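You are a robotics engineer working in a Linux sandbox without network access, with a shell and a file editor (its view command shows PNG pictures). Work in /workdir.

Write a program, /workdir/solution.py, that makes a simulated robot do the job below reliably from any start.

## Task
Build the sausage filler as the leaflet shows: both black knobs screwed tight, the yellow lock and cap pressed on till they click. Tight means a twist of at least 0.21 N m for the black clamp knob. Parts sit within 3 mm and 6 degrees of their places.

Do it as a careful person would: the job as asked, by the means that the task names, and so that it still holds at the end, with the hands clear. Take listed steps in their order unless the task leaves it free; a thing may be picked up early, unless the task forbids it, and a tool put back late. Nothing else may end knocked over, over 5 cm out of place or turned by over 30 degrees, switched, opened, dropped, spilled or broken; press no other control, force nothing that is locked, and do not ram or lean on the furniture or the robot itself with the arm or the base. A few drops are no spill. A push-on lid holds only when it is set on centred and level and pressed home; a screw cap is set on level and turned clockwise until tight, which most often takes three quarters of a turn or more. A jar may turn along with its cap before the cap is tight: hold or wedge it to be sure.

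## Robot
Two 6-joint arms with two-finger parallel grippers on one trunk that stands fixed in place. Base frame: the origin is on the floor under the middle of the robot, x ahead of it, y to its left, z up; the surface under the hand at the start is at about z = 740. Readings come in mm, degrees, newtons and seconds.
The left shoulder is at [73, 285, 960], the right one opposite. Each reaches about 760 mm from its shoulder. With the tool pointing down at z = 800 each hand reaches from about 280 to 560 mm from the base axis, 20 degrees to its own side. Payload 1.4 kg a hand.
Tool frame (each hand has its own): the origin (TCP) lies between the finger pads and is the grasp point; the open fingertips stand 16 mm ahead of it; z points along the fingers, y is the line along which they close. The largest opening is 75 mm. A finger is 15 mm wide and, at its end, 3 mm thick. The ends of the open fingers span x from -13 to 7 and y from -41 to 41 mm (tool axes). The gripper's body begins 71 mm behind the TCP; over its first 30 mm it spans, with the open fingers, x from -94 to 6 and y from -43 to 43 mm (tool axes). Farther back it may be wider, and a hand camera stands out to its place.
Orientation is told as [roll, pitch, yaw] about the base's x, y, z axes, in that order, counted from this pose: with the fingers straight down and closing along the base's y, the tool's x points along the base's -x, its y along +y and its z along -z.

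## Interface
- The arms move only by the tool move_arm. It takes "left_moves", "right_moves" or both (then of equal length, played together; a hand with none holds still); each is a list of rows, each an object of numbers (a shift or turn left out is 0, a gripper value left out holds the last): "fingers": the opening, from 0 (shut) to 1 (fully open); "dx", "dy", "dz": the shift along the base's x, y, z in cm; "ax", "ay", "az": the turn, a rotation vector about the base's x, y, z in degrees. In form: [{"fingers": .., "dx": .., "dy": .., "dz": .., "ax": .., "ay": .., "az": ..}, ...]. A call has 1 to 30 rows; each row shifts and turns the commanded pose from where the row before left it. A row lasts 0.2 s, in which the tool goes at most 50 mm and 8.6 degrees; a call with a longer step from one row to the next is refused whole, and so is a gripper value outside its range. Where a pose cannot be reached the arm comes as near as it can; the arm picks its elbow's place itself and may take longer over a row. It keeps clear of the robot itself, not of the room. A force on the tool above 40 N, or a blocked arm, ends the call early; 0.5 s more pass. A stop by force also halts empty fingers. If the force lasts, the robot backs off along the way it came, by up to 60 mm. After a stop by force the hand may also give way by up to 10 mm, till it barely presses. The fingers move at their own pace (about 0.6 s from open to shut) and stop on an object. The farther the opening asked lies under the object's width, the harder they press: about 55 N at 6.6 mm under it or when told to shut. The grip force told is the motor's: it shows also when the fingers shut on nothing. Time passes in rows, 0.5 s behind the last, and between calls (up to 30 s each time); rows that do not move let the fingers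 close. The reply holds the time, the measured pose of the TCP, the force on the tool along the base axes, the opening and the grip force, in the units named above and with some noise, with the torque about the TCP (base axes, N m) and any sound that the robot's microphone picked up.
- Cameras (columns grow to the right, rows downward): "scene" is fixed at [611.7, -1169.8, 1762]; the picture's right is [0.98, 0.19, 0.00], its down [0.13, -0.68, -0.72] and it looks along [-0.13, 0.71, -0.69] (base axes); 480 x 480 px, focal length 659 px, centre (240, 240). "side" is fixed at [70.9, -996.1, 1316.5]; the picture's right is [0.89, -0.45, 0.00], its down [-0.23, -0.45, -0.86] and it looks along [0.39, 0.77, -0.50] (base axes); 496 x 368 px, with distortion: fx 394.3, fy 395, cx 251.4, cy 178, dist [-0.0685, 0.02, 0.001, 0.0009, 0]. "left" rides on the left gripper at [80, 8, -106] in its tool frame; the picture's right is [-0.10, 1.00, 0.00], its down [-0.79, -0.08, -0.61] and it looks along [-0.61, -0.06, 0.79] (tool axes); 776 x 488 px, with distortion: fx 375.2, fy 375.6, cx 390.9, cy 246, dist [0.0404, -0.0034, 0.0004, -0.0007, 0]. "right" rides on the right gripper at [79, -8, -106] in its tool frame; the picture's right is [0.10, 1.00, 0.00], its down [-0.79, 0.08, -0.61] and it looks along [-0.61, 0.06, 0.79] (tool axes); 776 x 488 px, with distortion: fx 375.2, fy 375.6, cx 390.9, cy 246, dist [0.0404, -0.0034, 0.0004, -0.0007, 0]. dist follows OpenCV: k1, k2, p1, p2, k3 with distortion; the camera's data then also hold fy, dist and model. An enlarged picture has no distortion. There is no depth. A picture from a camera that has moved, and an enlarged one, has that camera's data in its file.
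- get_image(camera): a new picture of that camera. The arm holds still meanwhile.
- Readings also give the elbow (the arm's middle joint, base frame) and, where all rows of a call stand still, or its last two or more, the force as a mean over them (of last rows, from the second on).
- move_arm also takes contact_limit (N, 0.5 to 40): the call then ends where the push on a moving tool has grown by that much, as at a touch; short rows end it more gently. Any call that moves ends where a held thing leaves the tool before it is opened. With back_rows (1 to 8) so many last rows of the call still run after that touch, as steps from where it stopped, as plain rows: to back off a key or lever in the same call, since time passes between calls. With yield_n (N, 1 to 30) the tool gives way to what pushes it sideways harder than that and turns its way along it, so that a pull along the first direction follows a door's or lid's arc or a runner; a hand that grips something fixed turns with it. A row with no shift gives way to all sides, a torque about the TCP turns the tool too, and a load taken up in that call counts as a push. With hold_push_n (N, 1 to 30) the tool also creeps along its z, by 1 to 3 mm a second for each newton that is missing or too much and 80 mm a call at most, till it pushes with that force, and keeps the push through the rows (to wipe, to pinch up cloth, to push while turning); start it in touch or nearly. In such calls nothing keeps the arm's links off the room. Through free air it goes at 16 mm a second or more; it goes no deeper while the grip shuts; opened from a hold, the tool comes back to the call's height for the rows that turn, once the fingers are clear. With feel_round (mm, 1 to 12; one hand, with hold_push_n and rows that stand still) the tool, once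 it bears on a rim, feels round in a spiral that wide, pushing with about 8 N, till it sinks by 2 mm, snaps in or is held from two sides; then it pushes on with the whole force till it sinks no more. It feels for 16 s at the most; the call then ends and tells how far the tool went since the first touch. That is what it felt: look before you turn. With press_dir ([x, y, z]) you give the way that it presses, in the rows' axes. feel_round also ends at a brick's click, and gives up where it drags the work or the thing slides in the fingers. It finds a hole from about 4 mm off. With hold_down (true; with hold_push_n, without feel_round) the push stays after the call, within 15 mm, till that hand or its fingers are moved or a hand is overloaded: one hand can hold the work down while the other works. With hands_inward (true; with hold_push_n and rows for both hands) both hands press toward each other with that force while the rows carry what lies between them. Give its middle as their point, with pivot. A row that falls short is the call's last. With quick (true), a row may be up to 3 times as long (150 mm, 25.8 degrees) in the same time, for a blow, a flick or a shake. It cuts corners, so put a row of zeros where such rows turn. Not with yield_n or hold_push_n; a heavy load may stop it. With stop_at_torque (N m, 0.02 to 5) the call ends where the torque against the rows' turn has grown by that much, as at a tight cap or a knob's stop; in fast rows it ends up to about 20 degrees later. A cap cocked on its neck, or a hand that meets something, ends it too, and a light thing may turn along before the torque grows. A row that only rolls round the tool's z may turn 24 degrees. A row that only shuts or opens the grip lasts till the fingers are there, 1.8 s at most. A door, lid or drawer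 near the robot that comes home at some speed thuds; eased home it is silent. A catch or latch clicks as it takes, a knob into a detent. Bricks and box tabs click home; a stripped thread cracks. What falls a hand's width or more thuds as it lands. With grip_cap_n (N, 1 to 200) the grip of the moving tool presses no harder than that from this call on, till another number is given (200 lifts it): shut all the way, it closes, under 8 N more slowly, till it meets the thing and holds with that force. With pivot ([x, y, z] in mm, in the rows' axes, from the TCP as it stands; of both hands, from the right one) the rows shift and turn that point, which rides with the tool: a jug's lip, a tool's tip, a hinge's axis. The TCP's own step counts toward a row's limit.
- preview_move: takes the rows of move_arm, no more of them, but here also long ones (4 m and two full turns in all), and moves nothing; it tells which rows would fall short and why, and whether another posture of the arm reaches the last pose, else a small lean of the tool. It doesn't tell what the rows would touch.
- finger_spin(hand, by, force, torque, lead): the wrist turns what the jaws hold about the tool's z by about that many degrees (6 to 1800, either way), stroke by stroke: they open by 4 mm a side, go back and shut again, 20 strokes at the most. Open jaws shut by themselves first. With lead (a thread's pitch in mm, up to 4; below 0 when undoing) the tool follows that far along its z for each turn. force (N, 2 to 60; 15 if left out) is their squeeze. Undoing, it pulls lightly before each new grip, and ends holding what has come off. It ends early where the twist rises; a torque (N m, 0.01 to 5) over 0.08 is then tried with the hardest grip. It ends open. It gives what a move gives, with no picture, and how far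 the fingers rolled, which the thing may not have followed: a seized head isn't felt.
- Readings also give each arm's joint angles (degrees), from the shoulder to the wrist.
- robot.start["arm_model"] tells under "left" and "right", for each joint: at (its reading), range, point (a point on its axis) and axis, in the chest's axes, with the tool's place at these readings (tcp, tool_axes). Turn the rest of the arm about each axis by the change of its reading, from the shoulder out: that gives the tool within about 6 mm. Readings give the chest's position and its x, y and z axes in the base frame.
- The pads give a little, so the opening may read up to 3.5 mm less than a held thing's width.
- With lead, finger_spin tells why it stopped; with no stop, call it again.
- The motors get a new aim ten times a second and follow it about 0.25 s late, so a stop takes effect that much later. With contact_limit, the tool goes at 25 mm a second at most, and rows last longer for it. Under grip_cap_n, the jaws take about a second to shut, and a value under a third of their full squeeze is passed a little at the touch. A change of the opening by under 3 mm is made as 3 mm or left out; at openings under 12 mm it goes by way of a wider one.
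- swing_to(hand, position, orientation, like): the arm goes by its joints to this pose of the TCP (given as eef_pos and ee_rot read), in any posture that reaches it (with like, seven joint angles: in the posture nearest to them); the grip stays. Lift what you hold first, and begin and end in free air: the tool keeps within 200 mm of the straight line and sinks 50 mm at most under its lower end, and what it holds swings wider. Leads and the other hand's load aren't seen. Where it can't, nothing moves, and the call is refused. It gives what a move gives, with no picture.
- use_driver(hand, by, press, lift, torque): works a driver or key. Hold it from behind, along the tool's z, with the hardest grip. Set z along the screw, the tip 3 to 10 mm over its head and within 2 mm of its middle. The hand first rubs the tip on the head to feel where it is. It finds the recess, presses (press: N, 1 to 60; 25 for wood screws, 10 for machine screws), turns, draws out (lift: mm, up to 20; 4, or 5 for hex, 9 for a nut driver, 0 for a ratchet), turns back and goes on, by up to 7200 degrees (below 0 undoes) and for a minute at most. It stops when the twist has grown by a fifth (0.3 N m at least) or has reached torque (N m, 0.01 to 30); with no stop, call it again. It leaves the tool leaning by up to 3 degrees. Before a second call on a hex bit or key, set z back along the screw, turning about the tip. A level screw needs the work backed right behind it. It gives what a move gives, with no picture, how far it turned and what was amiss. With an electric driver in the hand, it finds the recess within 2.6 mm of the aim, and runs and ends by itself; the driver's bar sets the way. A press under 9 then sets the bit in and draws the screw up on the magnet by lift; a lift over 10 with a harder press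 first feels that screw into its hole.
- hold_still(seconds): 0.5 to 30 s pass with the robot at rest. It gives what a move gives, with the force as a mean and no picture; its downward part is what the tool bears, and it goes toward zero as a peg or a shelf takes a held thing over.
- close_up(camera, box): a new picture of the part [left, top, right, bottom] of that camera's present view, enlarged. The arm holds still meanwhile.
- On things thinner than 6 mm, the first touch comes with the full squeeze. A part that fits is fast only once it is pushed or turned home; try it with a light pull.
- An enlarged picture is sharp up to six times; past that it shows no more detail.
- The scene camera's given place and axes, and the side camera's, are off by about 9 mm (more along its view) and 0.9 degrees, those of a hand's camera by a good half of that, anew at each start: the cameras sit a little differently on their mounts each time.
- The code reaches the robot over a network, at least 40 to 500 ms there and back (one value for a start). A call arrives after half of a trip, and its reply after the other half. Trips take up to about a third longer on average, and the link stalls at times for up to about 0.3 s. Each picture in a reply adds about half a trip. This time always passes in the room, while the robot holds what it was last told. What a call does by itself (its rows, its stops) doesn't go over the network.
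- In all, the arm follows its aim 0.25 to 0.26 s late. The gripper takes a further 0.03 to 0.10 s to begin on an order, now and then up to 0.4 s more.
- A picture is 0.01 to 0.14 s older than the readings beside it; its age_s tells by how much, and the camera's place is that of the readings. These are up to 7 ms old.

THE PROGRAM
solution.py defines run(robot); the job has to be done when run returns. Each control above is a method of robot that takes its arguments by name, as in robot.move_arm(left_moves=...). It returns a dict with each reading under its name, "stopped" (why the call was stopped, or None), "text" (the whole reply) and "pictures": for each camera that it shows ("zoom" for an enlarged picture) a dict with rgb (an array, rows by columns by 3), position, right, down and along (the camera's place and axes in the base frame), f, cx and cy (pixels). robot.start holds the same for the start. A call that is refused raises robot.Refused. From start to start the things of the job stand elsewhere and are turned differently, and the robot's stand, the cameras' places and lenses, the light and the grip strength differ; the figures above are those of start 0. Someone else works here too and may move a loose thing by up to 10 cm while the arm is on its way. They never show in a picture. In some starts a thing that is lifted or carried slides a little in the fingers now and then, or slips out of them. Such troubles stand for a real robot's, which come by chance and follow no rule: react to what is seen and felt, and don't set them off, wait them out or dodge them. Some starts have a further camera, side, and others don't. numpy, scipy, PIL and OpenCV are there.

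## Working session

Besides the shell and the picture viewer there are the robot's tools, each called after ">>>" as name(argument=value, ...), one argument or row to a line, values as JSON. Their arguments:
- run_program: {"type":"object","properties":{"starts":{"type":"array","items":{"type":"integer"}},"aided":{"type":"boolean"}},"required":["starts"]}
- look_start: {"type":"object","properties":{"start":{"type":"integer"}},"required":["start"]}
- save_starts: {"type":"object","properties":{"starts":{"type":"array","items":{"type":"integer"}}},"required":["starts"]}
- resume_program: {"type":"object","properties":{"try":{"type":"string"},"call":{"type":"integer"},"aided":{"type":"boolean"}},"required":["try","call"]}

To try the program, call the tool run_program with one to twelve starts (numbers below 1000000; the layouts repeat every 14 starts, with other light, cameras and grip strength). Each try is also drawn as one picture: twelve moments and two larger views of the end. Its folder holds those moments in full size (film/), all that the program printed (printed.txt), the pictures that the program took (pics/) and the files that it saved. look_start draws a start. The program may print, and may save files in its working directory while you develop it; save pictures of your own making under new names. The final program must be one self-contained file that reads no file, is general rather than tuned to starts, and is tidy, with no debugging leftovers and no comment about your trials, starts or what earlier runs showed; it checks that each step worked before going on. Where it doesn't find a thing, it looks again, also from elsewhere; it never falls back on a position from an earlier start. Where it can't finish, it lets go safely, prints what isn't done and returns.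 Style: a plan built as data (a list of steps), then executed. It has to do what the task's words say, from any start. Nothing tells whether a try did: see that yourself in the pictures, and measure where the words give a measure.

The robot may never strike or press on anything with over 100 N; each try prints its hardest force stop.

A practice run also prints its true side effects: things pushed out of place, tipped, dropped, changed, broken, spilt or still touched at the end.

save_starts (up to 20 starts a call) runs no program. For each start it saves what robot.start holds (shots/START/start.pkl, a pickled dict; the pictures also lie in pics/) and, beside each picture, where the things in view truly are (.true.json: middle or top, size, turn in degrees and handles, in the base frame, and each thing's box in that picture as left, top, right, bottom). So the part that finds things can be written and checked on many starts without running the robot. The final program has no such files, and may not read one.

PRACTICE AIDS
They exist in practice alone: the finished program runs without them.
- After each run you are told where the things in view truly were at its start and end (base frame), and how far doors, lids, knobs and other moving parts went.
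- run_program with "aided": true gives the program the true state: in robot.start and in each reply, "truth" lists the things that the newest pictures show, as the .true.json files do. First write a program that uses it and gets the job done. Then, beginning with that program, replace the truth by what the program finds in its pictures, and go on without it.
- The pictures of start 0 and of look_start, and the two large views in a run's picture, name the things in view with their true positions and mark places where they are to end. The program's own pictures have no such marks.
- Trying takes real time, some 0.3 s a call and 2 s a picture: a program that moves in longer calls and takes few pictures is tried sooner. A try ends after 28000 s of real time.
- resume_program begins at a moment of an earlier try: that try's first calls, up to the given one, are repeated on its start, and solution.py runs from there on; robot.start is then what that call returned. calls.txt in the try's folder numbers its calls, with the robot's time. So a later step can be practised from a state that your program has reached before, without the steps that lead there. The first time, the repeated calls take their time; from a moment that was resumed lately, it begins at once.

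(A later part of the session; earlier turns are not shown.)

```bash
cd /workdir; cat src/d_vision.py src/e_arm.py
```

```text
# ---------------------------------------------------------------- pictures and model fitting

def camera_pose(picture):
    axes = np.array([picture["right"], picture["down"], picture["along"]], float).T
    u, _, vt = np.linalg.svd(axes)
    return pose(u @ vt, picture["position"])


class View:
    """One picture without distortion, and the camera that took it."""

    def __init__(self, picture, camera):
        self.camera = camera
        self.focal = np.array([picture["f"], picture.get("fy", picture["f"])], float)
        self.centre = np.array([picture["cx"], picture["cy"]], float) - 0.5
        rgb = np.ascontiguousarray(picture["rgb"], np.uint8)
        self.size = np.array(rgb.shape[1::-1])
        self.clear = np.ones(rgb.shape[:2], bool)
        if picture.get("dist") is not None:
            maps = cv2.initUndistortRectifyMap(self.lens, np.array(picture["dist"], float), None, self.lens,
                                               rgb.shape[1::-1], cv2.CV_32FC1)
            rgb = cv2.remap(rgb, *maps, cv2.INTER_LINEAR, borderMode=cv2.BORDER_REPLICATE)
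            self.clear = cv2.remap(self.clear.astype(np.uint8), *maps, cv2.INTER_NEAREST) > 0
        self.tone = cv2.GaussianBlur(np.log(rgb.astype(np.float32) + 25), (0, 0), 0.8)
        few = self.tone[::8, ::8].reshape(-1, 3)
        plain = (np.ptp(few, axis=1) < 0.4) & (few.mean(1) > 4.55)
        self.grey = np.median(few[plain], 0) if plain.sum() > 50 else np.full(3, 5.0, np.float32)

    @property
    def lens(self):
        return np.array([[self.focal[0], 0, self.centre[0]], [0, self.focal[1], self.centre[1]], [0, 0, 1]])

    def screen(self, bodies):
        """Marks the pixels that these bodies, the camera's own hand, take up."""
        pixels = np.stack(np.meshgrid(*(np.arange(1.5, n, 4) for n in self.size)), -1)
        far = self.eye + 400 * self.rays(pixels.reshape(-1, 2))
        hidden = np.any([body.hides(self.eye, far) for body in bodies], 0).reshape(pixels.shape[:2])
        hidden = cv2.dilate(hidden.astype(np.uint8), np.ones((3, 3)))
        self.clear &= cv2.resize(hidden, self.clear.shape[::-1], interpolation=cv2.INTER_NEAREST) == 0

    @property
    def eye(self):
        return self.camera.at[:3, 3]

    def project(self, points):
        """Pixels and depths of points."""
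        local = carry(inverse(self.camera.at), points)
        depth = np.maximum(local[..., 2], 1e-3)
        return local[..., :2] / depth[..., None] * self.focal + self.centre, depth

    def rays(self, pixels):
        flat = (np.asarray(pixels, float) - self.centre) / self.focal
        return np.concatenate([flat, np.ones_like(flat[..., :1])], -1) @ self.camera.at[:3, :3].T

    def covers(self, pixels, border=3):
        inside = ((pixels >= border) & (pixels <= self.size - 1 - border)).all(-1)
        cells = np.where(inside[..., None], pixels, 0).astype(int)
        return inside & self.clear[cells[..., 1], cells[..., 0]]

    def sees(self, points, bodies=()):
        pixels, depth = self.project(points)
        seen = self.covers(pixels) & (depth > 20)
        for body in bodies:
            if seen.any() and self.looks_past(body, points[seen]):
                seen[seen] = ~body.hides(self.eye, points[seen])
        return seen

    def looks_past(self, body, points):
        rays, offset = points - self.eye, body.middle - self.eye
        t = np.clip(rays @ offset / (rays ** 2).sum(1), 0, 1)
        return (np.linalg.norm(t[:, None] * rays - offset, axis=1) < body.shape.reach).any()


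def sample(image, pixels):
    pixels = pixels.astype(np.float32)
    return cv2.remap(image, pixels[..., 0], pixels[..., 1], cv2.INTER_LINEAR, borderMode=cv2.BORDER_REPLICATE)


class Trace:
    """The edges of one body that one view shows, and the picture's edges near them."""

    def __init__(self, view, body, bodies):
        self.view, self.body = view, body
        contours = body.shape.contours(carry(inverse(body.at), view.eye))
        self.total = len(contours)
        self.contours = contours[view.sees(carry(body.at, contours[:, :3]), bodies)]

    def project(self):
        """Points in space, their pixels and depths, and the edges' normals in the picture."""
        points = carry(self.body.at, self.contours[:, :3])
        pixels, depth = self.view.project(points)
        along = self.view.project(points + 0.1 * self.contours[:, 3:6] @ self.body.at[:3, :3].T)[0] - pixels
        along /= np.linalg.norm(along, axis=1, keepdims=True) + 1e-9
        return points, pixels, depth, np.c_[-along[:, 1], along[:, 0]]

    def search(self, reach):
        """Finds the strongest few edges within reach (mm) across each point."""
        _, pixels, depth, normals = self.project()
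        self.scale = self.view.focal[0] / depth
        span = int(np.clip(reach * np.median(self.scale), 2, 60)) + 2
        strip = pixels[:, None] + np.arange(-span, span + 1)[None, :, None] * normals[:, None]
        beside = normals[:, None, ::-1] * (1.5, -1.5)
        tone = sum(sample(self.view.tone, strip + k * beside) for k in (-1, 0, 1)) / 3
        slope = np.linalg.norm(tone[:, 2:] - tone[:, :-2], axis=2) / 2
        slope *= self.view.covers(strip[:, 1:-1], 2)
        before, here, after = slope[:, :-2], slope[:, 1:-1], slope[:, 2:]
        peaks = np.where((here > before) & (here >= after) & (here > 0.012), here, 0)
        best = np.argsort(-peaks, axis=1)[:, :4]
        before, here, after, self.strength = (np.take_along_axis(a, best, 1) for a in (before, here, after, peaks))
        offset = best - span + 2 + 0.5 * (after - before) / np.maximum(2 * here - before - after, 1e-6)
        self.found = pixels[:, None] + offset[..., None] * normals[:, None]

    def misfit(self, width):
        """For each point: its miss (mm), the miss's rate with a shift of the point, and its weight."""
        points, pixels, depth, normals = self.project()
        miss = ((self.found - pixels[:, None]) * normals[:, None]).sum(2) / self.scale[:, None]
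        width = np.maximum(width, 0.8 / self.scale)[:, None]
        merit = np.minimum(self.strength, 0.15) ** 0.7 * np.exp(-0.5 * (miss / width) ** 2)
        best = merit.argmax(1)[:, None]
        miss, strength = (np.take_along_axis(a, best, 1)[:, 0] for a in (miss, self.strength))
        weight = np.minimum(strength / 0.04, 1) * np.maximum(1 - (miss / (2.5 * width[:, 0])) ** 2, 0) ** 2
        flat = (pixels - self.view.centre) / self.view.focal
        rate = np.c_[normals, -(normals * flat).sum(1)] @ self.view.camera.at[:3, :3].T
        return points, miss, rate, weight


def fit(views, bodies, others=(), reaches=(3, 1.5, 0.7)):
    """Moves the bodies and cameras that have slack till the bodies' edges lie on the pictures'.

    Gives for each body the share of its edges in view that were found, and how many those are.
    """
    free = [b for b in dict.fromkeys([*bodies, *(v.camera for v in views)]) if b.slack is not None]
    starts = [b.at for b in free]
    stiffness = np.concatenate([1 / np.array(b.slack, float) ** 2 for b in free] or [np.zeros(0)])
    traces = []
    for reach in reaches:
        traces = [Trace(view, body, (*bodies, *others)) for view in views for body in bodies]
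        traces = [trace for trace in traces if len(trace.contours) > 3]
        for trace in traces:
            trace.search(reach)
        for width in (0.6 * reach, 0.4 * reach, 0.3 * reach) if free else ():
            lhs = np.diag(stiffness)
            rhs = stiffness * np.concatenate([between(b.at, start) for b, start in zip(free, starts)])
            for trace in traces:
                points, miss, rate, weight = trace.misfit(width)
                rows = np.zeros((len(miss), 6 * len(free)))
                for mover, sign in ((trace.body, 1), (trace.view.camera, -1)):
                    if mover in free:
                        k = 6 * free.index(mover)
                        rows[:, k:k + 6] = sign * np.c_[rate, np.radians(np.cross(points - mover.at[:3, 3], rate))]
                weight *= 30 / (30 + len(miss)) / ((0.4 * width) ** 2 + (0.7 / trace.scale) ** 2 + 0.15 ** 2)
                lhs += rows.T @ (weight[:, None] * rows)
                rhs += rows.T @ (weight * miss)
            for body, step in zip(free, np.linalg.solve(lhs, rhs).reshape(-1, 6)):
                body.at = nudged(body.at, step)
    support = []
    for body in bodies:
        weights = [trace.misfit(0.3)[3] for trace in traces if trace.body is body]
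        weights = np.concatenate(weights) if weights else np.zeros(0)
        support.append((float(weights.sum() / max(len(weights), 1)), len(weights)))
    return support


def slide(view, body, others, reach, step=None):
    """The shifts across the line of sight that best lay the body's edges on the picture's, best first."""
    trace = Trace(view, body, (body, *others))
    if len(trace.contours) < 8:
        return [np.zeros(3)]
    _, pixels, depth, normals = trace.project()
    scale = view.focal[0] / np.median(depth)
    step = step or max(reach / 16, 1 / scale)
    soft = cv2.GaussianBlur(view.tone, (0, 0), max(0.5 * step * scale, 0.5))
    slopes = np.dstack([cv2.Sobel(soft, -1, 1, 0), cv2.Sobel(soft, -1, 0, 1)]) * np.float32(step * scale / 8)
    ticks = np.arange(-int(reach / step), int(reach / step) + 1) * step
    grid = np.stack(np.meshgrid(ticks, ticks), -1)
    every = slice(None, None, len(pixels) // 200 + 1)
    spots = pixels[every] + grid.reshape(-1, 1, 2) * scale
    normals = normals[every].astype(np.float32)
    across, down = sample(slopes[..., :3], spots), sample(slopes[..., 3:], spots)
    right = np.linalg.norm(across * normals[:, :1] + down * normals[:, 1:], axis=2)
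    wrong = np.linalg.norm(down * normals[:, :1] - across * normals[:, 1:], axis=2)
    score = (np.sqrt(np.clip(right - wrong, 0, 0.25)) * view.covers(spots)).mean(1).reshape(grid.shape[:2])
    score = score.astype(np.float32)
    peaks = np.argwhere(score == cv2.dilate(score, np.ones((3, 3))))
    peaks = sorted(peaks.tolist(), key=lambda at: -score[at[0], at[1]])[:4]
    return [view.camera.at[:3, :2] @ grid[row, column] for row, column in peaks]



def hue_mask(view, hue):
    """Which pixels have that colour, with the table's grey taken as neutral."""
    red, green, blue = cv2.split(np.log((np.exp(view.tone) - 17) / (np.exp(view.grey) - 17)))
    warm, mellow = red - green, green - blue
    tint = np.maximum(np.abs(warm), np.abs(mellow))
    tests = {"red": lambda: (warm > 0.75) & (warm > 3 * mellow),
             "blue": lambda: warm + mellow < -0.4,
             "yellow": lambda: mellow - 1.2 * warm > 0.32,
             "wood": lambda: (mellow > 0.18) & (warm > 0.25 * mellow) & (warm < 0.9 * mellow),
             "black": lambda: (tint < 0.25) & (green < -0.65),
             "white": lambda: (tint < 0.2) & (green > -0.6),
             "grey": lambda: (tint < 0.15) & (green > -0.9)}
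    return view.clear & tests[hue]()


def from_above(view, image, level, corner, size, step):
    """A picture laid flat on a level: columns run along x, rows along y."""
    ground = np.array([[step, 0, corner[0]], [0, step, corner[1]], [0, 0, level], [0, 0, 1]], float)
    return cv2.warpPerspective(image, view.lens @ inverse(view.camera.at)[:3] @ ground, tuple(size),
                               flags=cv2.INTER_LINEAR | cv2.WARP_INVERSE_MAP)


def scan(view, shape, mask, stances, spot, reach, step):
    """Slides a shape, in each of its stances, over the table round a spot. Gives (score, pose) of the best fits."""
    level = np.median(carry(stances[0], shape.contours(np.array([0, 0, 1e3]))[:, :3])[:, 2])
    half, rim = int(reach / step), int(1.5 * shape.reach / step) + 4
    ground = (level, np.subtract(spot, (half + rim) * step), (2 * (half + rim) + 1,) * 2, step)
    mask = from_above(view, mask, *ground)
    if mask.sum() * step ** 2 < 60:
        return []
    tone = cv2.GaussianBlur(from_above(view, view.tone, *ground), (0, 0), 0.6)
    across, down = cv2.Sobel(tone, -1, 1, 0) / 8, cv2.Sobel(tone, -1, 0, 1) / 8
    field = np.dstack([(across ** 2 - down ** 2).sum(2), 2 * (across * down).sum(2)])
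    inside = cv2.erode(from_above(view, view.clear.astype(np.uint8), *ground), np.ones((5, 5)))
    field *= (cv2.dilate(mask, np.ones((3, 3))) * inside / (np.linalg.norm(field, axis=2) + 0.03 ** 2))[..., None]
    field = cv2.GaussianBlur(field, (0, 0), 0.7)
    found = []
    for stance in stances:
        at = shift(*spot) @ stance
        eye = carry(inverse(at), view.eye)
        contours = shape.contours(eye)
        contours = contours[~shape.hides(eye, contours[:, :3])]
        points = carry(at, np.stack([contours[:, :3], contours[:, :3] + 0.1 * contours[:, 3:6]]))
        flat = view.eye + (points - view.eye) * ((level - view.eye[2]) / (points[..., 2:] - view.eye[2]))
        angle = 2 * np.arctan2(*(flat[1] - flat[0]).T[1::-1])
        cells = np.rint((flat[0, :, :2] - spot) / step).astype(int) + rim
        keep = ((cells >= 0) & (cells <= 2 * rim)).all(1)
        stencil = np.zeros((2 * rim + 1, 2 * rim + 1, 2), np.float32)
        np.add.at(stencil, (cells[keep, 1], cells[keep, 0]), -np.c_[np.cos(angle), np.sin(angle)][keep])
        score = cv2.matchTemplate(field, stencil, cv2.TM_CCORR) / max(keep.sum(), 20)
        for row, column in np.argwhere((score == cv2.dilate(score, np.ones((9, 9)))) & (score > 0.12)):
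            found.append((float(score[row, column]), shift((column - half) * step, (row - half) * step) @ at))
    return sorted(found, key=lambda item: -item[0])


# ---------------------------------------------------------------- the arms

SHOULDER = np.array([60.0, 300.0, 960.0])
REACH_OUT, UPPER_ARM, FOREARM, WRIST, ELBOW_BEND = 20.0, 264.0, 252.2, 74.1, 13.76
TOOL = np.array([44.0, 0.0, 166.2])
LOWEST = np.array([-148.0, -88.0, 2.0, -88.0, 2.0, -118.0])
HIGHEST = np.array([173.0, 118.0, 175.0, 88.0, 178.0, 118.0])
PLAY = np.array([0.3, 0.5, 0.5, 0.5, 0.58, 0.58])
USUAL_LAG = np.c_[PLAY, np.tile((0.055, -0.02, 0), (6, 1))]
NUDGES = np.vstack([np.zeros(6), 0.01 * np.eye(6)])
STIFFNESS = np.array([40.0, 45.0, 55.0, 10.0, 10.0, 9.0])
BACKLASH = np.array([0.16, 0.07, 0.02, 0.02, 0.05, 0.06])
OTHER_FINGER = np.diag([1.0, -1.0, 1.0, 1.0])
WIDEST = 75.0


def turns(axis, angles):
    i, j = ((1, 2), (2, 0), (0, 1))[axis]
    angles = np.radians(angles)
    out = np.zeros(np.shape(angles) + (3, 3))
    out[..., axis, axis] = 1
    out[..., i, i] = out[..., j, j] = np.cos(angles)
    out[..., j, i] = np.sin(angles)
    out[..., i, j] = -out[..., j, i]
    return out


def chain(side, joints):
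    """The tool's poses, and the places of the shoulder, the elbow, the two wrist joints and the wrist's motor."""
    q = np.moveaxis(np.asarray(joints, float), -1, 0)
    swing = turns(2, -side * q[0])
    shoulder = SHOULDER * (1, side, 1) + REACH_OUT * swing[..., 0]
    elbow = shoulder + UPPER_ARM * (swing @ turns(1, q[1]))[..., 2]
    wrist = elbow + FOREARM * (swing @ turns(1, q[1] + q[2] - ELBOW_BEND))[..., 2]
    pitch = swing @ turns(1, q[1] + q[2] + q[3])
    knuckle = wrist + WRIST * pitch[..., 2]
    tool = np.zeros(q.shape[1:] + (4, 4))
    tool[..., :3, :3] = pitch @ turns(0, side * (90 - q[4])) @ turns(2, -side * q[5])
    tool[..., :3, 3] = knuckle + tool[..., :3, :3] @ TOOL
    tool[..., 3, 3] = 1
    return tool, np.stack([shoulder, elbow, wrist, knuckle, knuckle - 58 * pitch[..., 0]], -2)


def solve(side, tools):
    """The joint angles that give the tool's poses; NaN where they are out of reach."""
    tools = np.asarray(tools, float)
    knuckle = tools[..., :3, 3] - tools[..., :3, :3] @ TOOL - SHOULDER * (1, side, 1)
    swing = np.degrees(np.arctan2(knuckle[..., 1], knuckle[..., 0]))
    rest = turns(2, -swing) @ tools[..., :3, :3]
    pitch = np.degrees(np.arctan2(rest[..., 0, 2], rest[..., 2, 2])) % 360
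    rest = turns(1, -pitch) @ rest
    sway = np.degrees(np.arctan2(-rest[..., 1, 2], rest[..., 2, 2]))
    spin = np.degrees(np.arctan2(-rest[..., 0, 1], rest[..., 0, 0]))
    out = np.hypot(knuckle[..., 0], knuckle[..., 1]) - REACH_OUT - WRIST * np.sin(np.radians(pitch))
    up = knuckle[..., 2] - WRIST * np.cos(np.radians(pitch))
    cosine = (out ** 2 + up ** 2 - UPPER_ARM ** 2 - FOREARM ** 2) / (2 * UPPER_ARM * FOREARM)
    bend = np.arccos(np.where(np.abs(cosine) <= 1, cosine, np.nan))
    lift = np.degrees(np.arctan2(out, up) - np.arctan2(FOREARM * np.sin(bend), UPPER_ARM + FOREARM * np.cos(bend)))
    elbow = np.degrees(bend) + ELBOW_BEND
    return np.stack([-side * swing, lift, elbow, pitch - lift - elbow, 90 - side * sway, -side * spin], -1)


def headroom(joints):
    """How many degrees the joints keep from their limits and from a stretched elbow."""
    lowest = np.maximum(LOWEST, (-80, -88, ELBOW_BEND + 8, -88, 12, -118))
    highest = np.minimum(HIGHEST, (100, 118, 175, 88, 168, 118))
    return np.nan_to_num(np.minimum(joints - lowest, highest - joints).min(-1), nan=-90)


def hand_points():
    """Points of one finger, its pad on y = 0, and of the rest of the hand, in the tool's axes."""
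    finger = [(x, y, z) for z in spaced(-62, 16)
              for x in spaced(np.interp(z, (-52, -41, 16), (-96, -59, -5)), 6.5, 8)
              for y in (0, np.interp(z, (-54, -11, 15), (25.5, 7.7, 3.1)))]
    return np.array(finger), np.vstack([solid.skin(14) for solid in HOUSING.solids])


FINGER_POINTS, HOUSING_POINTS = hand_points()


def hand_skin(opening):
    finger = FINGER_POINTS + (0, opening / 2, 0)
    return np.vstack([finger, finger * (1, -1, 1), HOUSING_POINTS])


class Arm:
    """What is known of one arm. Its joints' readings are off by the offsets and lag behind their aim."""

    def __init__(self, name, start):
        self.name, self.side = name, 1 if name == "left" else -1
        self.shoulder = SHOULDER * (1, self.side, 1)
        self.offsets, self.root = np.zeros(6), np.eye(4)
        self.lag, self.doubt = USUAL_LAG.copy(), np.tile(np.diag([0.15, 0.025, 0.025, 0.15]) ** 2, (6, 1, 1))
        self.held = self.grip = self.aim = self.push = None
        self.read(start, True)
        picture = start["pictures"][name]
        self.mount = self.seen_mount = self.told_mount = inverse(chain(self.side, self.reading)[0]) @ camera_pose(picture)
        self.lens = picture["f"], np.array([picture["cx"], picture["cy"]]), np.array(picture["rgb"].shape[1::-1], float)

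    def read(self, reply, reset):
        rotation = Rotation.from_euler("xyz", reply[self.name + "_ee_rot"], degrees=True).as_matrix()
        self.reading = np.delete(np.array(reply[self.name + "_joint angles"], float), 2)
        self.opening = float(reply[self.name + "_gripper_width"])
        self.force = np.array(reply[self.name + "_force"], float)
        self.torque = np.array(reply[self.name + "_ft_torque"], float)
        self.locate(pose(rotation, reply[self.name + "_eef_pos"]) @ FINGERS_DOWN, reset)

    def locate(self, told_tool, reset=False):
        reading = solve(self.side, told_tool)
        if np.isfinite(reading).all():
            self.reading = reading
        if reset:
            self.aim, self.push = self.reading.copy(), np.zeros(6)
        self.sensed = self.reading + BACKLASH * np.clip((self.reading - self.aim + self.push) / (0.8 * PLAY), -1, 1)
        if self.held is not None:
            self.held.at = self.tool @ self.grip

    def hold(self, part, at):
        """Takes the part to be in the fingers at that pose, turned about a round part's axis as before."""
        if part.kind.symmetry is ROUND:
            at = at @ turn("z", bearing((inverse(at) @ part.at)[:, 0]))
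        self.held, self.grip, part.at = part, inverse(self.tool) @ at, at

    @property
    def joints(self):
        return self.sensed + self.offsets

    @property
    def tool(self):
        return self.tools(self.joints)

    def tools(self, joints):
        return self.root @ chain(self.side, joints)[0]

    def solve(self, tools):
        return solve(self.side, inverse(self.root) @ tools)

    def posture(self, swing, radius, tilt, twist=0.0, height=990.0):
        """The joints for a hand in the arm's own plane, turned about its axis by the twist."""
        spot = self.shoulder * (1, 1, 0) + carry(turn("z", swing), (radius, 0, height))
        return solve(self.side, hand_at(spot, swing, tilt) @ turn("z", -twist))

    def hand(self):
        """The fingers and the palm as bodies."""
        tool, gap = self.tool, shift(0, self.opening / 2)
        return [Body(BLADE, tool @ gap), Body(BLADE, tool @ OTHER_FINGER @ gap), Body(PALM, tool)]

    def view(self, picture):
        view = View(picture, Body(None, self.tool @ self.mount))
        view.screen(self.hand())
        return view

    def rates(self, joints, point):
        """How a point given in the tool's axes moves with each joint, in mm a degree."""
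        moved = self.tools(joints[..., None, :] + NUDGES)
        places = moved[..., :3, :3] @ point + moved[..., :3, 3]
        return (places[..., 1:, :] - places[..., :1, :]) / 0.01

    def give(self, joints, force, point=(0, 0, 0)):
        """How far the aim must lie beyond the joints for the tool to push with that force."""
        torques = (self.rates(joints, np.array(point, float)) @ np.asarray(force, float)[..., None])[..., 0]
        return torques * np.degrees(1) ** 2 / 1000 / STIFFNESS

    def aims(self, path, force=(0, 0, 0)):
        """The aims that draw the joints along a path in spite of their friction, their load and a force to exert."""
        pushes = self.give(path, force)
        if self.held is not None:
            pushes += self.give(path, self.held.kind.weight * UP, carry(self.grip, self.held.kind.centre))
        pushes = self.push + np.minimum(np.arange(1, len(path) + 1) / min(len(path), 3), 1)[:, None] * (pushes - self.push)
        moves = np.diff(np.vstack([self.joints, path]), axis=0)
        down, up = ((self.lag_terms(path, way) * self.lag).sum(-1) + way * BACKLASH for way in (-1, 1))
        lead = (self.aim - self.push + self.offsets - self.joints).clip(down[0] - 0.2, up[0] + 0.2)
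        done, out = np.zeros(6), []
        for k, move in enumerate(moves):
            done = np.where(done * move < 0, 0, done) + move
            lead = np.where(done > 0.08, up[k], np.where(done < -0.08, down[k], lead))
            out.append(path[k] - self.offsets + lead)
        self.driven, self.push = np.sign(done) * (np.abs(done) > 0.08), pushes[-1]
        return np.array(out) + pushes

    def lag_terms(self, joints, way):
        """What a joint's lag is made of when it is driven that way: friction, friction under load, sag and bias."""
        tools, places = chain(self.side, joints[..., None, :] + NUDGES)
        energy = places[..., 2] @ (0, 9, 9, 3.5, 0) + 10 * (tools[..., 2, :] @ (-44, 0, -110, 1))
        load = (energy[..., :1] - energy[..., 1:]) / 0.01 * np.degrees(1) ** 2 / 1000 / STIFFNESS
        return np.stack(np.broadcast_arrays(way, way * np.abs(load), load, 1), -1)

    def learn(self):
        """Learns from what the joints that were just driven through free air fell short by."""
        terms = self.lag_terms(self.joints, self.driven)
        usual, bound = (terms * USUAL_LAG).sum(1), 0.55 + 0.05 * np.abs(terms[:, 2])
        short = np.clip(self.aim - self.push - self.reading, usual - bound, usual + bound)
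        for k in np.flatnonzero(self.driven):
            spread = self.doubt[k] @ terms[k]
            gain = spread / (terms[k] @ spread + 0.2 ** 2)
            self.lag[k] += gain * (short[k] - terms[k] @ self.lag[k])
            self.doubt[k] += np.diag([0.05, 0, 0, 0.06]) ** 2 - np.outer(gain, spread)

    def rows(self, aims):
        """The rows that lead through these aims, split where a step would be too long."""
        rows, tools = [], chain(self.side, np.vstack([self.aim, aims]))[0]
        for a, b in zip(tools, tools[1:]):
            step = between(a, b) * (0.1, 0.1, 0.1, 1, 1, 1)
            count = int(max(norm(step[:3]) / 4.9, norm(step[3:]) / 8.5)) + 1
            rows += [dict(zip(("dx", "dy", "dz", "ax", "ay", "az"), (step / count).tolist()))] * count
        return rows


def paced(side, paths, pace):
    """Spreads joint paths of equal length over rows, with a soft start and end; pace is in mm a row."""
    costs = []
    for arm_side, path in zip(side, paths):
        tools = chain(arm_side, path)[0]
        steps = np.array([between(a, b) for a, b in zip(tools, tools[1:])])
        costs += [np.linalg.norm(steps[:, :3], axis=1), 6.5 * np.linalg.norm(steps[:, 3:], axis=1),
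                  5.0 * np.abs(np.diff(path, axis=0)).max(1)]
    covered = np.r_[0, np.cumsum(np.max(costs, 0) + 1e-9)]
    count = int(np.ceil(covered[-1] / pace))
    speeds = np.r_[0.35, 0.7, np.ones(count - 2), 0.7, 0.35] if count > 2 else np.ones(max(count, 1))
    marks = np.cumsum(speeds) / speeds.sum() * covered[-1]
    return [np.stack([np.interp(marks, covered, column) for column in path.T], 1) for path in paths]


def joined(*corners):
    """A fine path through joint angles."""
    parts = [np.linspace(a, b, int(np.abs(b - a).max() / 2) + 2)[1:] for a, b in zip(corners, corners[1:])]
    return np.vstack([corners[0], *parts])
```

```bash
cd /workdir; cat src/f_calibration.py src/i_rig.py src/j_survey.py
```

```text
# ---------------------------------------------------------------- calibration

def fit_mount(arm, pictures):
    """Finds where the camera sits on the hand from pictures of the open fingers. Gives the edges' support."""
    camera = Body(None, arm.mount, (4, 4, 8, 0.6, 0.6, 0.6))
    views = [View(picture, camera) for picture in pictures]
    gap = shift(0, arm.opening / 2)
    fingers = [Body(FINGER, gap), Body(FINGER, OTHER_FINGER @ gap)]
    for view in views:
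        view.tone = np.minimum(view.tone, view.grey - 0.25)
    tries = []
    for depth in (-14, -7, 0, 7, 14):
        camera.at = arm.mount @ shift(z=depth)
        tries.append((min(fit(views, fingers, reaches=(9, 5, 2.5, 1)))[0], camera.at))
    support, mount = max(tries, key=lambda item: item[0])
    if support > 0.45:
        arm.mount = arm.seen_mount = mount
    return support


def sight_base(view, guess, yaws=range(0, 180, 10), reach=80):
    """Finds the base in one view whatever the camera's error. Gives the support and the camera's pose on the base."""
    red = hue_mask(view, "red").astype(np.uint8)
    sharp, flat = copy.copy(view), copy.copy(view)
    flat.tone = cv2.GaussianBlur(np.dstack([cv2.morphologyEx(red, cv2.MORPH_CLOSE, np.ones((3, 3)))] * 3)
                                 .astype(np.float32), (0, 0), 1.5)
    found = scan(flat, ROUGH_BASE, red, [shift(z=TABLE) @ turn("z", yaw) for yaw in yaws], guess, reach, 5.0)
    base, tries = Body(BASE, np.eye(4)), [(0, None)]

    def polish(camera):
        sharp.camera = Body(None, camera, (20, 20, 20, 4, 4, 4))
        support, count = fit([sharp], [base], reaches=(6, 3, 3, 1.5, 0.7))[0]
        tries.append((support * (count > 150), sharp.camera.at))
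        return max(tries, key=lambda item: item[0])

    best = tries[0]
    for (_, at), flip in itertools.product(found[:6], (0, 180)):
        if best[0] < 0.8 or flip:
            flat.camera = Body(None, inverse(at @ turn("z", flip)) @ view.camera.at, (20, 20, 20, 4, 4, 4))
            fit([flat], [Body(ROUGH_BASE, base.at)], reaches=(24, 14, 14, 7, 3))
            best = polish(flat.camera.at)
        if best[0] >= 0.8 and flip:
            break
    for _ in range(14):
        if 0 < best[0] < 0.82:
            best = polish(nudged(shift(z=60), CHANCE.normal(0, (2, 2, 4, 1.5, 1.5, 1.5))) @ shift(z=-60) @ best[1])
    return best


ERROR_SPREAD = np.array([0.5, 0.5, 0.4, 3, 2, 3] + [0.3] * 6 + [2.5, 4, 1.2, 0.35, 0.35, 1e-3])


def arm_model(arm, errors):
    """The joints' offsets, the camera's mount and the root's pose for errors given in units of their spread."""
    offsets, tweak, slip = (errors * ERROR_SPREAD).reshape(3, 6)
    usual = solve(arm.side, hand_at((400, 250 * arm.side, 800)))
    root = chain(arm.side, np.array([usual, usual + offsets]))[0][:, :3, 3]
    return offsets, nudged(np.eye(4), tweak) @ arm.seen_mount, nudged(shift(*root[0]), slip) @ shift(*-root[1])


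def calibrate(arms, rounds):
    """Fits the arms' errors to rounds of sightings (arm, its joints, its camera's pose on the base).

    The base stands still within a round. Gives its pose in the last one, and each sighting's miss there.
    """
    count, middle = len(ERROR_SPREAD) * len(arms), np.array([0, 0, 60.0])
    sightings = [sighting for sightings in rounds for sighting in sightings]
    turn_of = np.repeat(np.arange(len(rounds)), [len(sightings) for sightings in rounds])
    joints = np.array([sensed for _, sensed, _ in sightings])
    backwards = np.array([inverse(camera) for _, _, camera in sightings])

    def bases(x):
        found = np.zeros_like(backwards)
        for arm, errors in zip(arms, x[:count].reshape(len(arms), -1)):
            offsets, mount, root = arm_model(arm, errors)
            own = [sighting[0] is arm for sighting in sightings]
            found[own] = root @ chain(arm.side, joints[own] + offsets)[0] @ mount @ backwards[own]
        return found

    def misses(x):
        places = np.array([turn("z", -yaw) @ shift(-px, -py, -TABLE) for px, py, yaw in x[count:].reshape(-1, 3)])
        seen = places[turn_of] @ bases(x)
        spins = Rotation.from_matrix(seen[:, :3, :3]).as_rotvec(degrees=True)
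        return np.c_[(seen[:, :3, :3] @ middle + seen[:, :3, 3] - middle) / 0.55, spins / 0.16]

    x = np.zeros(count)
    for base in bases(x)[np.searchsorted(turn_of, np.arange(len(rounds)))]:
        x = np.r_[x, base[:2, 3], bearing(base[:, 0])]
    for loss in ("soft_l1", "cauchy"):
        x = least_squares(lambda x: np.r_[x[:count], misses(x).ravel()], x, loss=loss, f_scale=3, max_nfev=20).x
    for arm, errors in zip(arms, x[:count].reshape(len(arms), -1)):
        arm.offsets, arm.mount, arm.root = arm_model(arm, errors)
    return shift(*x[-3:-1], TABLE) @ turn("z", x[-1]), np.abs(misses(x)[-len(rounds[-1]):]).max(1)


# ---------------------------------------------------------------- the robot's controls

class Rig:
    """The robot with both arms, driven by joint paths."""

    def __init__(self, robot):
        self.robot = robot
        self.arms = [Arm(name, robot.start) for name in ("left", "right")]
        self.heard = ""

    def other(self, arm):
        return self.arms[arm is self.arms[0]]

    def call(self, control, moving, **arguments):
        """Runs a control and takes in its readings. Tells whether it ran to its end."""
        reply = getattr(self.robot, control)(**arguments)
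        ended = not reply["stopped"] and "commanded pose is now" not in reply["text"]
        for arm in self.arms:
            arm.read(reply, arm in moving and not (ended and control == "move_arm"))
        self.heard = reply["text"]
        return ended

    def send(self, aims, rest=0, **options):
        """Leads arms through their aims together and lets them rest for some rows."""
        rows = {arm: arm.rows(path) for arm, path in aims.items()}
        count = max(map(len, rows.values())) + rest
        for arm, path in aims.items():
            rows[arm] += [{}] * (count - len(rows[arm]))
            arm.aim = path[-1]
        return all(self.call("move_arm", aims, **{arm.name + "_moves": rows[arm][k:k + 30] for arm in aims}, **options)
                   for k in range(0, count, 30))

    def follow(self, paths, pace=35.0, rest=3, free=True, force=(0, 0, 0), **options):
        """Leads arms along joint paths; free tells that they touch nothing."""
        spread = paced([arm.side for arm in paths], list(paths.values()), pace)
        ended = self.send({arm: arm.aims(path, force) for arm, path in zip(paths, spread)}, rest, **options)
        for arm in paths if ended and free else ():
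            arm.learn()
        return ended

    def swing(self, goals, rest=3):
        """Leads arms together straight to these joint angles."""
        return self.follow({arm: np.linspace(arm.joints, goal, 40) for arm, goal in goals.items()}, rest=rest)

    def fingers(self, arm, gap, **options):
        row = {"fingers": float(np.clip(gap / WIDEST, 0, 1))}
        return self.call("move_arm", [arm], **{arm.name + "_moves": [row]}, **options)

    def picture(self, arm, points=None):
        """A picture of the hand's camera, enlarged as far as it still holds these points."""
        zoom = 1.0
        if points is not None:
            local = carry(inverse(arm.tool @ arm.mount), points)
            focal, centre, size = arm.lens
            pixels = (local[:, :2] / np.maximum(local[:, 2:], 20) * focal + centre).clip(0, size)
            zoom = min(5.0, (size / (np.ptp(pixels, axis=0) + 30)).min())
        if zoom < 1.25:
            picture = self.robot.get_image(camera=arm.name)["pictures"][arm.name]
        else:
            half = size / zoom / 2
            middle = ((pixels.min(0) + pixels.max(0)) / 2).clip(half, size - half)
            picture = self.robot.close_up(camera=arm.name, box=np.r_[middle - half, middle + half].tolist())["pictures"]["zoom"]
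        arm.locate(camera_pose(picture) @ inverse(arm.told_mount))
        return picture

    def look(self, arm, points=None):
        picture = self.picture(arm, points)
        return arm.view(picture)


# ---------------------------------------------------------------- the first look round

SURVEY = ((35, 220, 0, -45), (35, 400, 7, 45), (10, 440, 12, 45), (0, 330, 4, 0), (-10, 440, 12, -45),
          (-35, 400, 7, -45), (-35, 220, 0, 45))
CLEAR_HEIGHT = 972.0


def around(point, size):
    return np.asarray(point) + size * np.array(list(itertools.product((-1, 1), repeat=3)))


def vantages(arm, point, distances, tilts, count=2500):
    """Postures from which the hand's camera has the point in view, clear of the fingers."""
    turned = (turns(2, CHANCE.uniform(-110, 110, count)) @ turns(1, -CHANCE.uniform(*tilts, count))
              @ FINGERS_DOWN[:3, :3] @ turns(0, CHANCE.uniform(-25, 25, count)))
    ray = arm.mount[:3, :3] @ (0, -0.29, 0.96)
    tools = np.tile(np.eye(4), (count, 1, 1))
    tools[:, :3, :3] = turned
    tools[:, :3, 3] = point - turned @ arm.mount[:3, 3] - CHANCE.uniform(*distances, (count, 1)) * (turned @ ray)
    joints = arm.solve(tools)
    return joints[(headroom(joints) > 10) & (tools[:, 0, 3] > 240) & (tools[:, 1, 3] * arm.side > -150)]


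def stays_high(arm, goal):
    tools = arm.tools(np.linspace(arm.joints, goal, 9))
    lowest = (tools[:, 2:3, :3] @ hand_skin(arm.opening)[::5].T + tools[:, 2:3, 3:]).min((1, 2))
    return lowest[-1] > CLEAR_HEIGHT and lowest.min() > min(CLEAR_HEIGHT - 15, lowest[0] - 1)


def rest_posture(arm):
    return arm.posture(45 * arm.side, 230, 0, -30 * arm.side, 1000)


def measure_cameras(rig):
    """Finds where each camera sits on its hand, and shuts the fingers out of its way."""
    pictures = {arm: [] for arm in rig.arms}
    for posture in ((0, 230, -3, 0), (10, 300, 2, 0), SURVEY[0]):
        rig.swing({arm: arm.posture(*posture) for arm in rig.arms})
        for arm in rig.arms:
            pictures[arm].append(rig.picture(arm))
    for arm in rig.arms:
        fit_mount(arm, pictures[arm])
        rig.fingers(arm, 0)


def sweep(rig, offset=0.0):
    """Pictures of the whole table, each with its arm and that arm's readings."""
    shots = []
    for swing, *posture in SURVEY:
        rig.swing({arm: arm.posture(swing + offset, *posture) for arm in rig.arms})
        pictures = [rig.picture(arm) for arm in rig.arms]
        shots += [(arm, arm.sensed, picture) for arm, picture in zip(rig.arms, pictures)]
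    rig.swing({arm: rest_posture(arm) for arm in rig.arms})
    return shots


def view_of(shot):
    arm, sensed, picture = shot
    then = copy.copy(arm)
    then.sensed, then.opening = sensed, 0.0
    return then.view(picture)


def spot_base(shots):
    """Roughly where the base stands: the largest red patch that turns out to have its shape."""
    patches = []
    for k, shot in enumerate(shots):
        view = view_of(shot)
        _, _, stats, middles = cv2.connectedComponentsWithStats(hue_mask(view, "red").astype(np.uint8))
        for area, ray in zip(stats[1:, cv2.CC_STAT_AREA], view.rays(middles[1:])):
            depth = (TABLE + 35 - view.eye[2]) / min(ray[2], -1e-6)
            if depth < 700 and area * (depth / view.focal[0]) ** 2 > 6000:
                patches.append((area * depth, k, (view.eye + depth * ray)[:2]))
    for _, k, spot in sorted(patches, key=lambda patch: -patch[0])[:8]:
        view = view_of(shots[k])
        support, camera = sight_base(view, spot)
        if support > 0.62:
            return (view.camera.at @ inverse(camera))[:2, 3]
    return None


def calibrate_on_base(rig, spot):
    """Looks at the base from many postures to learn the arms' errors. Gives the base's pose."""
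    middle, sightings = np.r_[spot, TABLE + 50], []
    for arm in rig.arms:
        choices, used, good = vantages(arm, middle, (280, 600), (-45, 25)), [arm.joints], 0
        for _ in range(8):
            novelty = np.min([np.linalg.norm((choices - q) * (1, 1, 0.5, 1, 1.5, 0.7), axis=1) for q in used], 0)
            goal = next((choices[k] for k in np.argsort(-novelty) if stays_high(arm, choices[k])), None)
            if goal is None or good == 4:
                break
            used.append(goal)
            rig.swing({arm: goal})
            support, camera = sight_base(rig.look(arm, around(middle, 85)), spot)
            if support > 0.74:
                sightings.append((arm, arm.sensed, camera))
                good += 1
        if good < 2:
            raise Failed(f"the {arm.name} hand's camera cannot make out the base")
        rig.swing({arm: arm.posture(0, 280, 8, 0, 1020)})
        rig.swing({arm: rest_posture(arm)})
    return calibrate(rig.arms, [sightings])[0]
```

```bash
cd /workdir; cat src/k_scene.py
```

```text
# ---------------------------------------------------------------- what stands where

CELL, CORNER, CELLS = 4.0, np.array([100.0, -800.0]), (225, 400)
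GROUND = np.dstack([*np.meshgrid(*(low + CELL * np.arange(n) for low, n in zip(CORNER, CELLS))),
                    np.full(CELLS[::-1], TABLE)])


def on_map(image, points):
    cells = np.rint((np.asarray(points)[..., :2] - CORNER) / CELL).astype(int).clip(0, np.subtract(CELLS, 1))
    return image[cells[..., 1], cells[..., 0]]


def morph(mask, operation, size):
    disc = cv2.getStructuringElement(cv2.MORPH_ELLIPSE, (size, size))
    return cv2.morphologyEx(mask.astype(np.uint8), operation, disc) > 0


def floor_maps(shots):
    """For each cell of the table: how far the pictures agree that it is bare, and that it bears wood."""
    bare, wood, seen = np.zeros((3, *CELLS[::-1]))
    for shot in shots:
        view = view_of(shot)
        edges = cv2.morphologyEx(cv2.GaussianBlur(view.tone[..., 1], (0, 0), 1), cv2.MORPH_GRADIENT, np.ones((3, 3)))
        plain = morph(hue_mask(view, "grey") & (edges < 0.065), cv2.MORPH_OPEN, 7)
        weight = (view.project(GROUND)[1] > 50) * (300 / np.linalg.norm(GROUND - view.eye, axis=2)) ** 3
        for total, mask, level in ((bare, plain, 0), (wood, hue_mask(view, "wood"), 7), (seen, view.clear, 0)):
            total += weight * from_above(view, mask.astype(np.float32), TABLE + level, CORNER, CELLS, CELL)
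    return bare / (seen + 1e-3), wood / (seen + 1e-3)


def table_top(bare):
    """The cells of the table: the hull of the largest bare patch."""
    patches = cv2.findContours(morph(bare > 0.6, cv2.MORPH_OPEN, 7).astype(np.uint8), cv2.RETR_EXTERNAL,
                               cv2.CHAIN_APPROX_SIMPLE)[0]
    hull = cv2.convexHull(max(patches, key=cv2.contourArea))
    return cv2.fillConvexPoly(np.zeros(bare.shape, np.uint8), hull, 1) > 0


def find_leaflet(bare):
    """The leaflet: a straight foot with bare table before it and print behind it."""
    dark, reach, best = (1 - bare).astype(np.float32), 64, (-1, None)
    offsets = np.dstack(np.meshgrid(*[CELL * np.arange(-reach, reach + 1)] * 2))
    for yaw in range(-70, 71, 2):
        depth, along = np.moveaxis(offsets @ turn("z", yaw)[:2, :2], 2, 0)
        strips = [((depth > low) & (depth < high) & (np.abs(along) < 210)).astype(np.float32)
                  for low, high in ((-24, -10), (-4, 4), (10, 110))]
        before, foot, behind = (cv2.filter2D(dark, -1, strip / strip.sum()) for strip in strips)
        score = (foot - before) * np.minimum(np.minimum(behind, 0.9 - behind), 0.3)
        row, column = np.unravel_index(score.argmax(), score.shape)
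        if score[row, column] > best[0]:
            best = (score[row, column], shift(*GROUND[row, column]) @ turn("z", yaw))
    return Body(LEAFLET, best[1])


class Part(Body):
    """A part of the filler. Once built in, it has a place on the base and a seat, where it was seen to sit."""

    def __init__(self, kind, at):
        super().__init__(kind.shape, at)
        self.kind, self.stance, self.place, self.seat = kind, at, None, None

    def lay(self, at):
        """Puts the part there and turns it that way, but as high and as upright as its stance has it."""
        spin = (at @ inverse(self.stance))[:2, :2]
        self.at = turn("z", bearing((spin[0, 0] + spin[1, 1], spin[1, 0] - spin[0, 1]))) @ self.stance
        self.at[:2, 3] = at[:2, 3]


def judge(view, mask, kind, at, others, play=5.0):
    """Fits a lying part to a view. Gives the edges' support, the share of the part in view, and the pose."""
    body = Body(kind.shape, at, (play, play, 0.7, 1, 1, 6))
    skin = carry(at, kind.shape.skin[:150])
    share = view.sees(skin, others).mean()
    if share < 0.4:
        return 0.0, 0.0, at
    support = fit([view], [body], others, (play, 2.5, 1.2))[0][0]
    skin = carry(body.at @ inverse(at), skin)
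    pixels = view.project(skin[view.sees(skin, (body, *others))])[0].astype(int)
    hue = mask[pixels[:, 1], pixels[:, 0]].mean() if len(pixels) else 0.0
    return support * min(hue / 0.55, 1), share, body.at


def spot_parts(view, mask, kind, stances, spot, reach, others, least=0.2):
    """The poses round a spot at which one view may show such a part, with their support."""
    found, tried = [], []
    step = float(np.clip(kind.shape.reach / 12, 1.5, 3))
    for score, at in scan(view, kind.shape, mask.astype(np.uint8), stances, spot, reach, step)[:40]:
        if len(tried) < 3 and score > least and all(norm(between(at, old) * (1, 1, 1, .3, .3, .3)) > 12 for old in tried):
            tried.append(at)
            least = max(least, 0.7 * score)
            support, _, at = judge(view, mask, kind, at, others)
            found.append((support, at))
    return [item for item in found if item[0] > 0.45]


def lying(kind, level):
    return shift(z=TABLE + level) @ kind.yaws @ kind.lying


def find_parts(shots, stances, marks, others, depth):
    """Looks for the kinds of parts, in their stances, in the best few pictures of each marked patch of the table.

    Gives parts, each with how well all pictures bear it out.
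    """
    spots, counts = np.unique(np.round(GROUND[marks][:, :2] / 100) * 100, axis=0, return_counts=True)
    spots, sights, guesses = spots[counts > 5], [], []
    if not len(spots) or not stances:
        return []
    corners = np.array([around((*spot, TABLE + 20), np.array([50, 50, 20])) for spot in spots])
    for shot in shots:
        view = view_of(shot)
        seen = view.sees(corners.reshape(-1, 3), others).reshape(len(spots), -1).mean(1)
        sights.append(np.sqrt(seen) / np.linalg.norm(corners.mean(1) - view.eye, axis=1))
    for shot, sight in zip(shots, sights):
        view = view_of(shot)
        masks = {hue: hue_mask(view, hue) for hue in {kind.hue for kind in stances}}
        for spot, kind in itertools.product(spots[sight > np.sort(sights, 0)[-depth - 1]], stances):
            found = spot_parts(view, masks[kind.hue], kind, stances[kind], spot, 58, others)
            guesses += [(support, Part(kind, at)) for support, at in found]
    kept = []
    for _, part in sorted(guesses, key=lambda guess: -guess[0]):
        if all(old.kind is not part.kind or norm(old.middle - part.middle) > 6 for old in kept):
            kept.append(part)
    merits = np.zeros((len(kept), 2))
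    for shot in shots:
        view = view_of(shot)
        masks = {hue: hue_mask(view, hue) for hue in {kind.hue for kind in stances}}
        for merit, part in zip(merits, kept):
            support, share, _ = judge(view, masks[part.kind.hue], part.kind, part.at, others)
            merit += share * (300 / norm(part.middle - view.eye)) ** 2 * np.array([support, 1])
    return sorted(zip(merits[:, 0] / (merits[:, 1] + 0.1), kept), key=lambda item: -item[0])


def footprint(body, margin):
    """The cells of the table that lie under a body or near it."""
    cells = np.rint((body.skin[:, :2] - CORNER) / CELL).astype(np.int32)
    mask = cv2.fillConvexPoly(np.zeros(CELLS[::-1], np.uint8), cv2.convexHull(cells), 1)
    return morph(mask, cv2.MORPH_DILATE, 2 * int(margin / CELL) + 1)


def distance_map(free):
    return cv2.distanceTransform(free.astype(np.uint8), cv2.DIST_L2, 5) * CELL - CELL / 2


class Boards:
    """The low wooden rests, as far as the floor map shows them."""

    def __init__(self, wood):
        self.away = distance_map(~wood)

    def gaps(self, points):
        return np.maximum(on_map(self.away, points), points[:, 2] - TABLE - 15)


class Scene:
    """Where things stand, as last seen."""

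    def __init__(self, base):
        self.base, self.parts = Body(BASE, base), []
        self.leaflet = self.boards = self.room = None
        self.rests = {}

    @property
    def built(self):
        return [part for part in self.parts if part.seat is not None]

    @property
    def loose(self):
        return [part for part in self.parts if part.seat is None]

    def move_base(self, at):
        self.base.at = at
        for part in self.built:
            part.at = at @ part.seat

    def work(self, *without):
        """The base and what is built on it, as one body that stands level."""
        whole = Group([Body(BASE, np.eye(4)), *(Body(part.shape, part.seat) for part in self.built if part not in without)])
        return Body(whole, shift(*self.base.at[:3, 3]) @ turn("z", bearing(self.base.at[:, 0])), (3, 3, 3, 0.25, 0.25, 0.7))

    def bodies(self, *without):
        return [body for body in (self.base, self.leaflet, *self.rests.values(), *self.parts) if body not in without]

    def obstacles(self, *without):
        return [body for body in (self.boards, *self.bodies()) if body not in without]

    def lacks(self, kind):
        return kind.count - sum(part.kind is kind for part in self.parts)

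    def take_in(self, shots):
        """Finds the loose parts anew in pictures of the whole table and, the first time, what else stands on it."""
        bare, wood = floor_maps(shots)
        top, first = table_top(bare), self.leaflet is None
        self.leaflet = self.leaflet or find_leaflet(bare)
        self.parts = self.built
        reach = np.minimum(*(np.linalg.norm(GROUND[..., :2] - SHOULDER[:2] * (1, side), axis=2) for side in (1, -1)))
        marks = (bare < 0.72) & (reach < 770) & (GROUND[..., 0] > 180) & morph(top, cv2.MORPH_ERODE, 5)
        marks = morph(marks & ~footprint(self.leaflet, 8) & ~footprint(self.base, 12), cv2.MORPH_OPEN, 3)
        for kinds, depth in ((KINDS[:-2], 2), (KINDS[-2:], 2), (KINDS, 8)):
            stances = {kind: lying(kind, kind.perch) for kind in kinds if self.lacks(kind)}
            for merit, part in find_parts(shots, stances, marks, self.bodies(), depth):
                apart = all(min(old.distance(part.skin).min(), part.distance(old.skin).min()) > -3 for old in self.parts)
                if merit > 0.5 and apart and self.lacks(part.kind):
                    part.stance = stances[part.kind][0]
                    part.lay(part.at)
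                    self.parts.append(part)
                    marks &= ~footprint(part, 14)
            marks &= ~morph(wood > 0.3, cv2.MORPH_DILATE, 3)
        if first:
            self.map_out(shots, top, wood > 0.3)

    def map_out(self, shots, top, wood):
        """Notes the rests, and how far each cell of the table is from them, the leaflet and the table's edge."""
        for part in self.parts:
            level = shift(*part.at[:2, 3], TABLE) @ turn("z", bearing(part.at[:, 0]))
            if part.kind is BRIDGE:
                self.rests[BRIDGE] = Body(BRIDGE_REST, level)
            if part.kind is RING:
                self.rests[RING] = find_seal_board(shots, level, self.bodies())
            if part.kind.hue == "yellow":
                wood &= ~footprint(part, 12)
        fixed = np.any([footprint(body, 0) for body in (self.leaflet, *self.rests.values())], 0)
        wood = morph(morph(wood & ~morph(fixed, cv2.MORPH_DILATE, 9), cv2.MORPH_CLOSE, 5), cv2.MORPH_OPEN, 5)
        self.boards = Boards(wood)
        self.room = distance_map(top & ~wood & ~fixed & (GROUND[..., 0] > 175))


def find_seal_board(shots, guess, others):
    """The board under the ring, with its two rails."""
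    tries = [Body(SEAL_BOARD, guess @ turn("z", yaw)) for yaw in range(0, 180, 10)]
    merits = np.zeros(len(tries))
    for view in map(view_of, shots):
        if view.sees(tries[0].skin[:100], others).mean() > 0.5 and norm(guess[:3, 3] - view.eye) < 550:
            for k, board in enumerate(tries):
                support, count = fit([view], [Body(SEAL_BOARD, board.at, (3, 3, 1, 1, 1, 4))], others, (5, 2.5, 1.2))[0]
                merits[k] += support * count
    return tries[int((2 * merits + np.roll(merits, 1) + np.roll(merits, -1)).argmax())]
```

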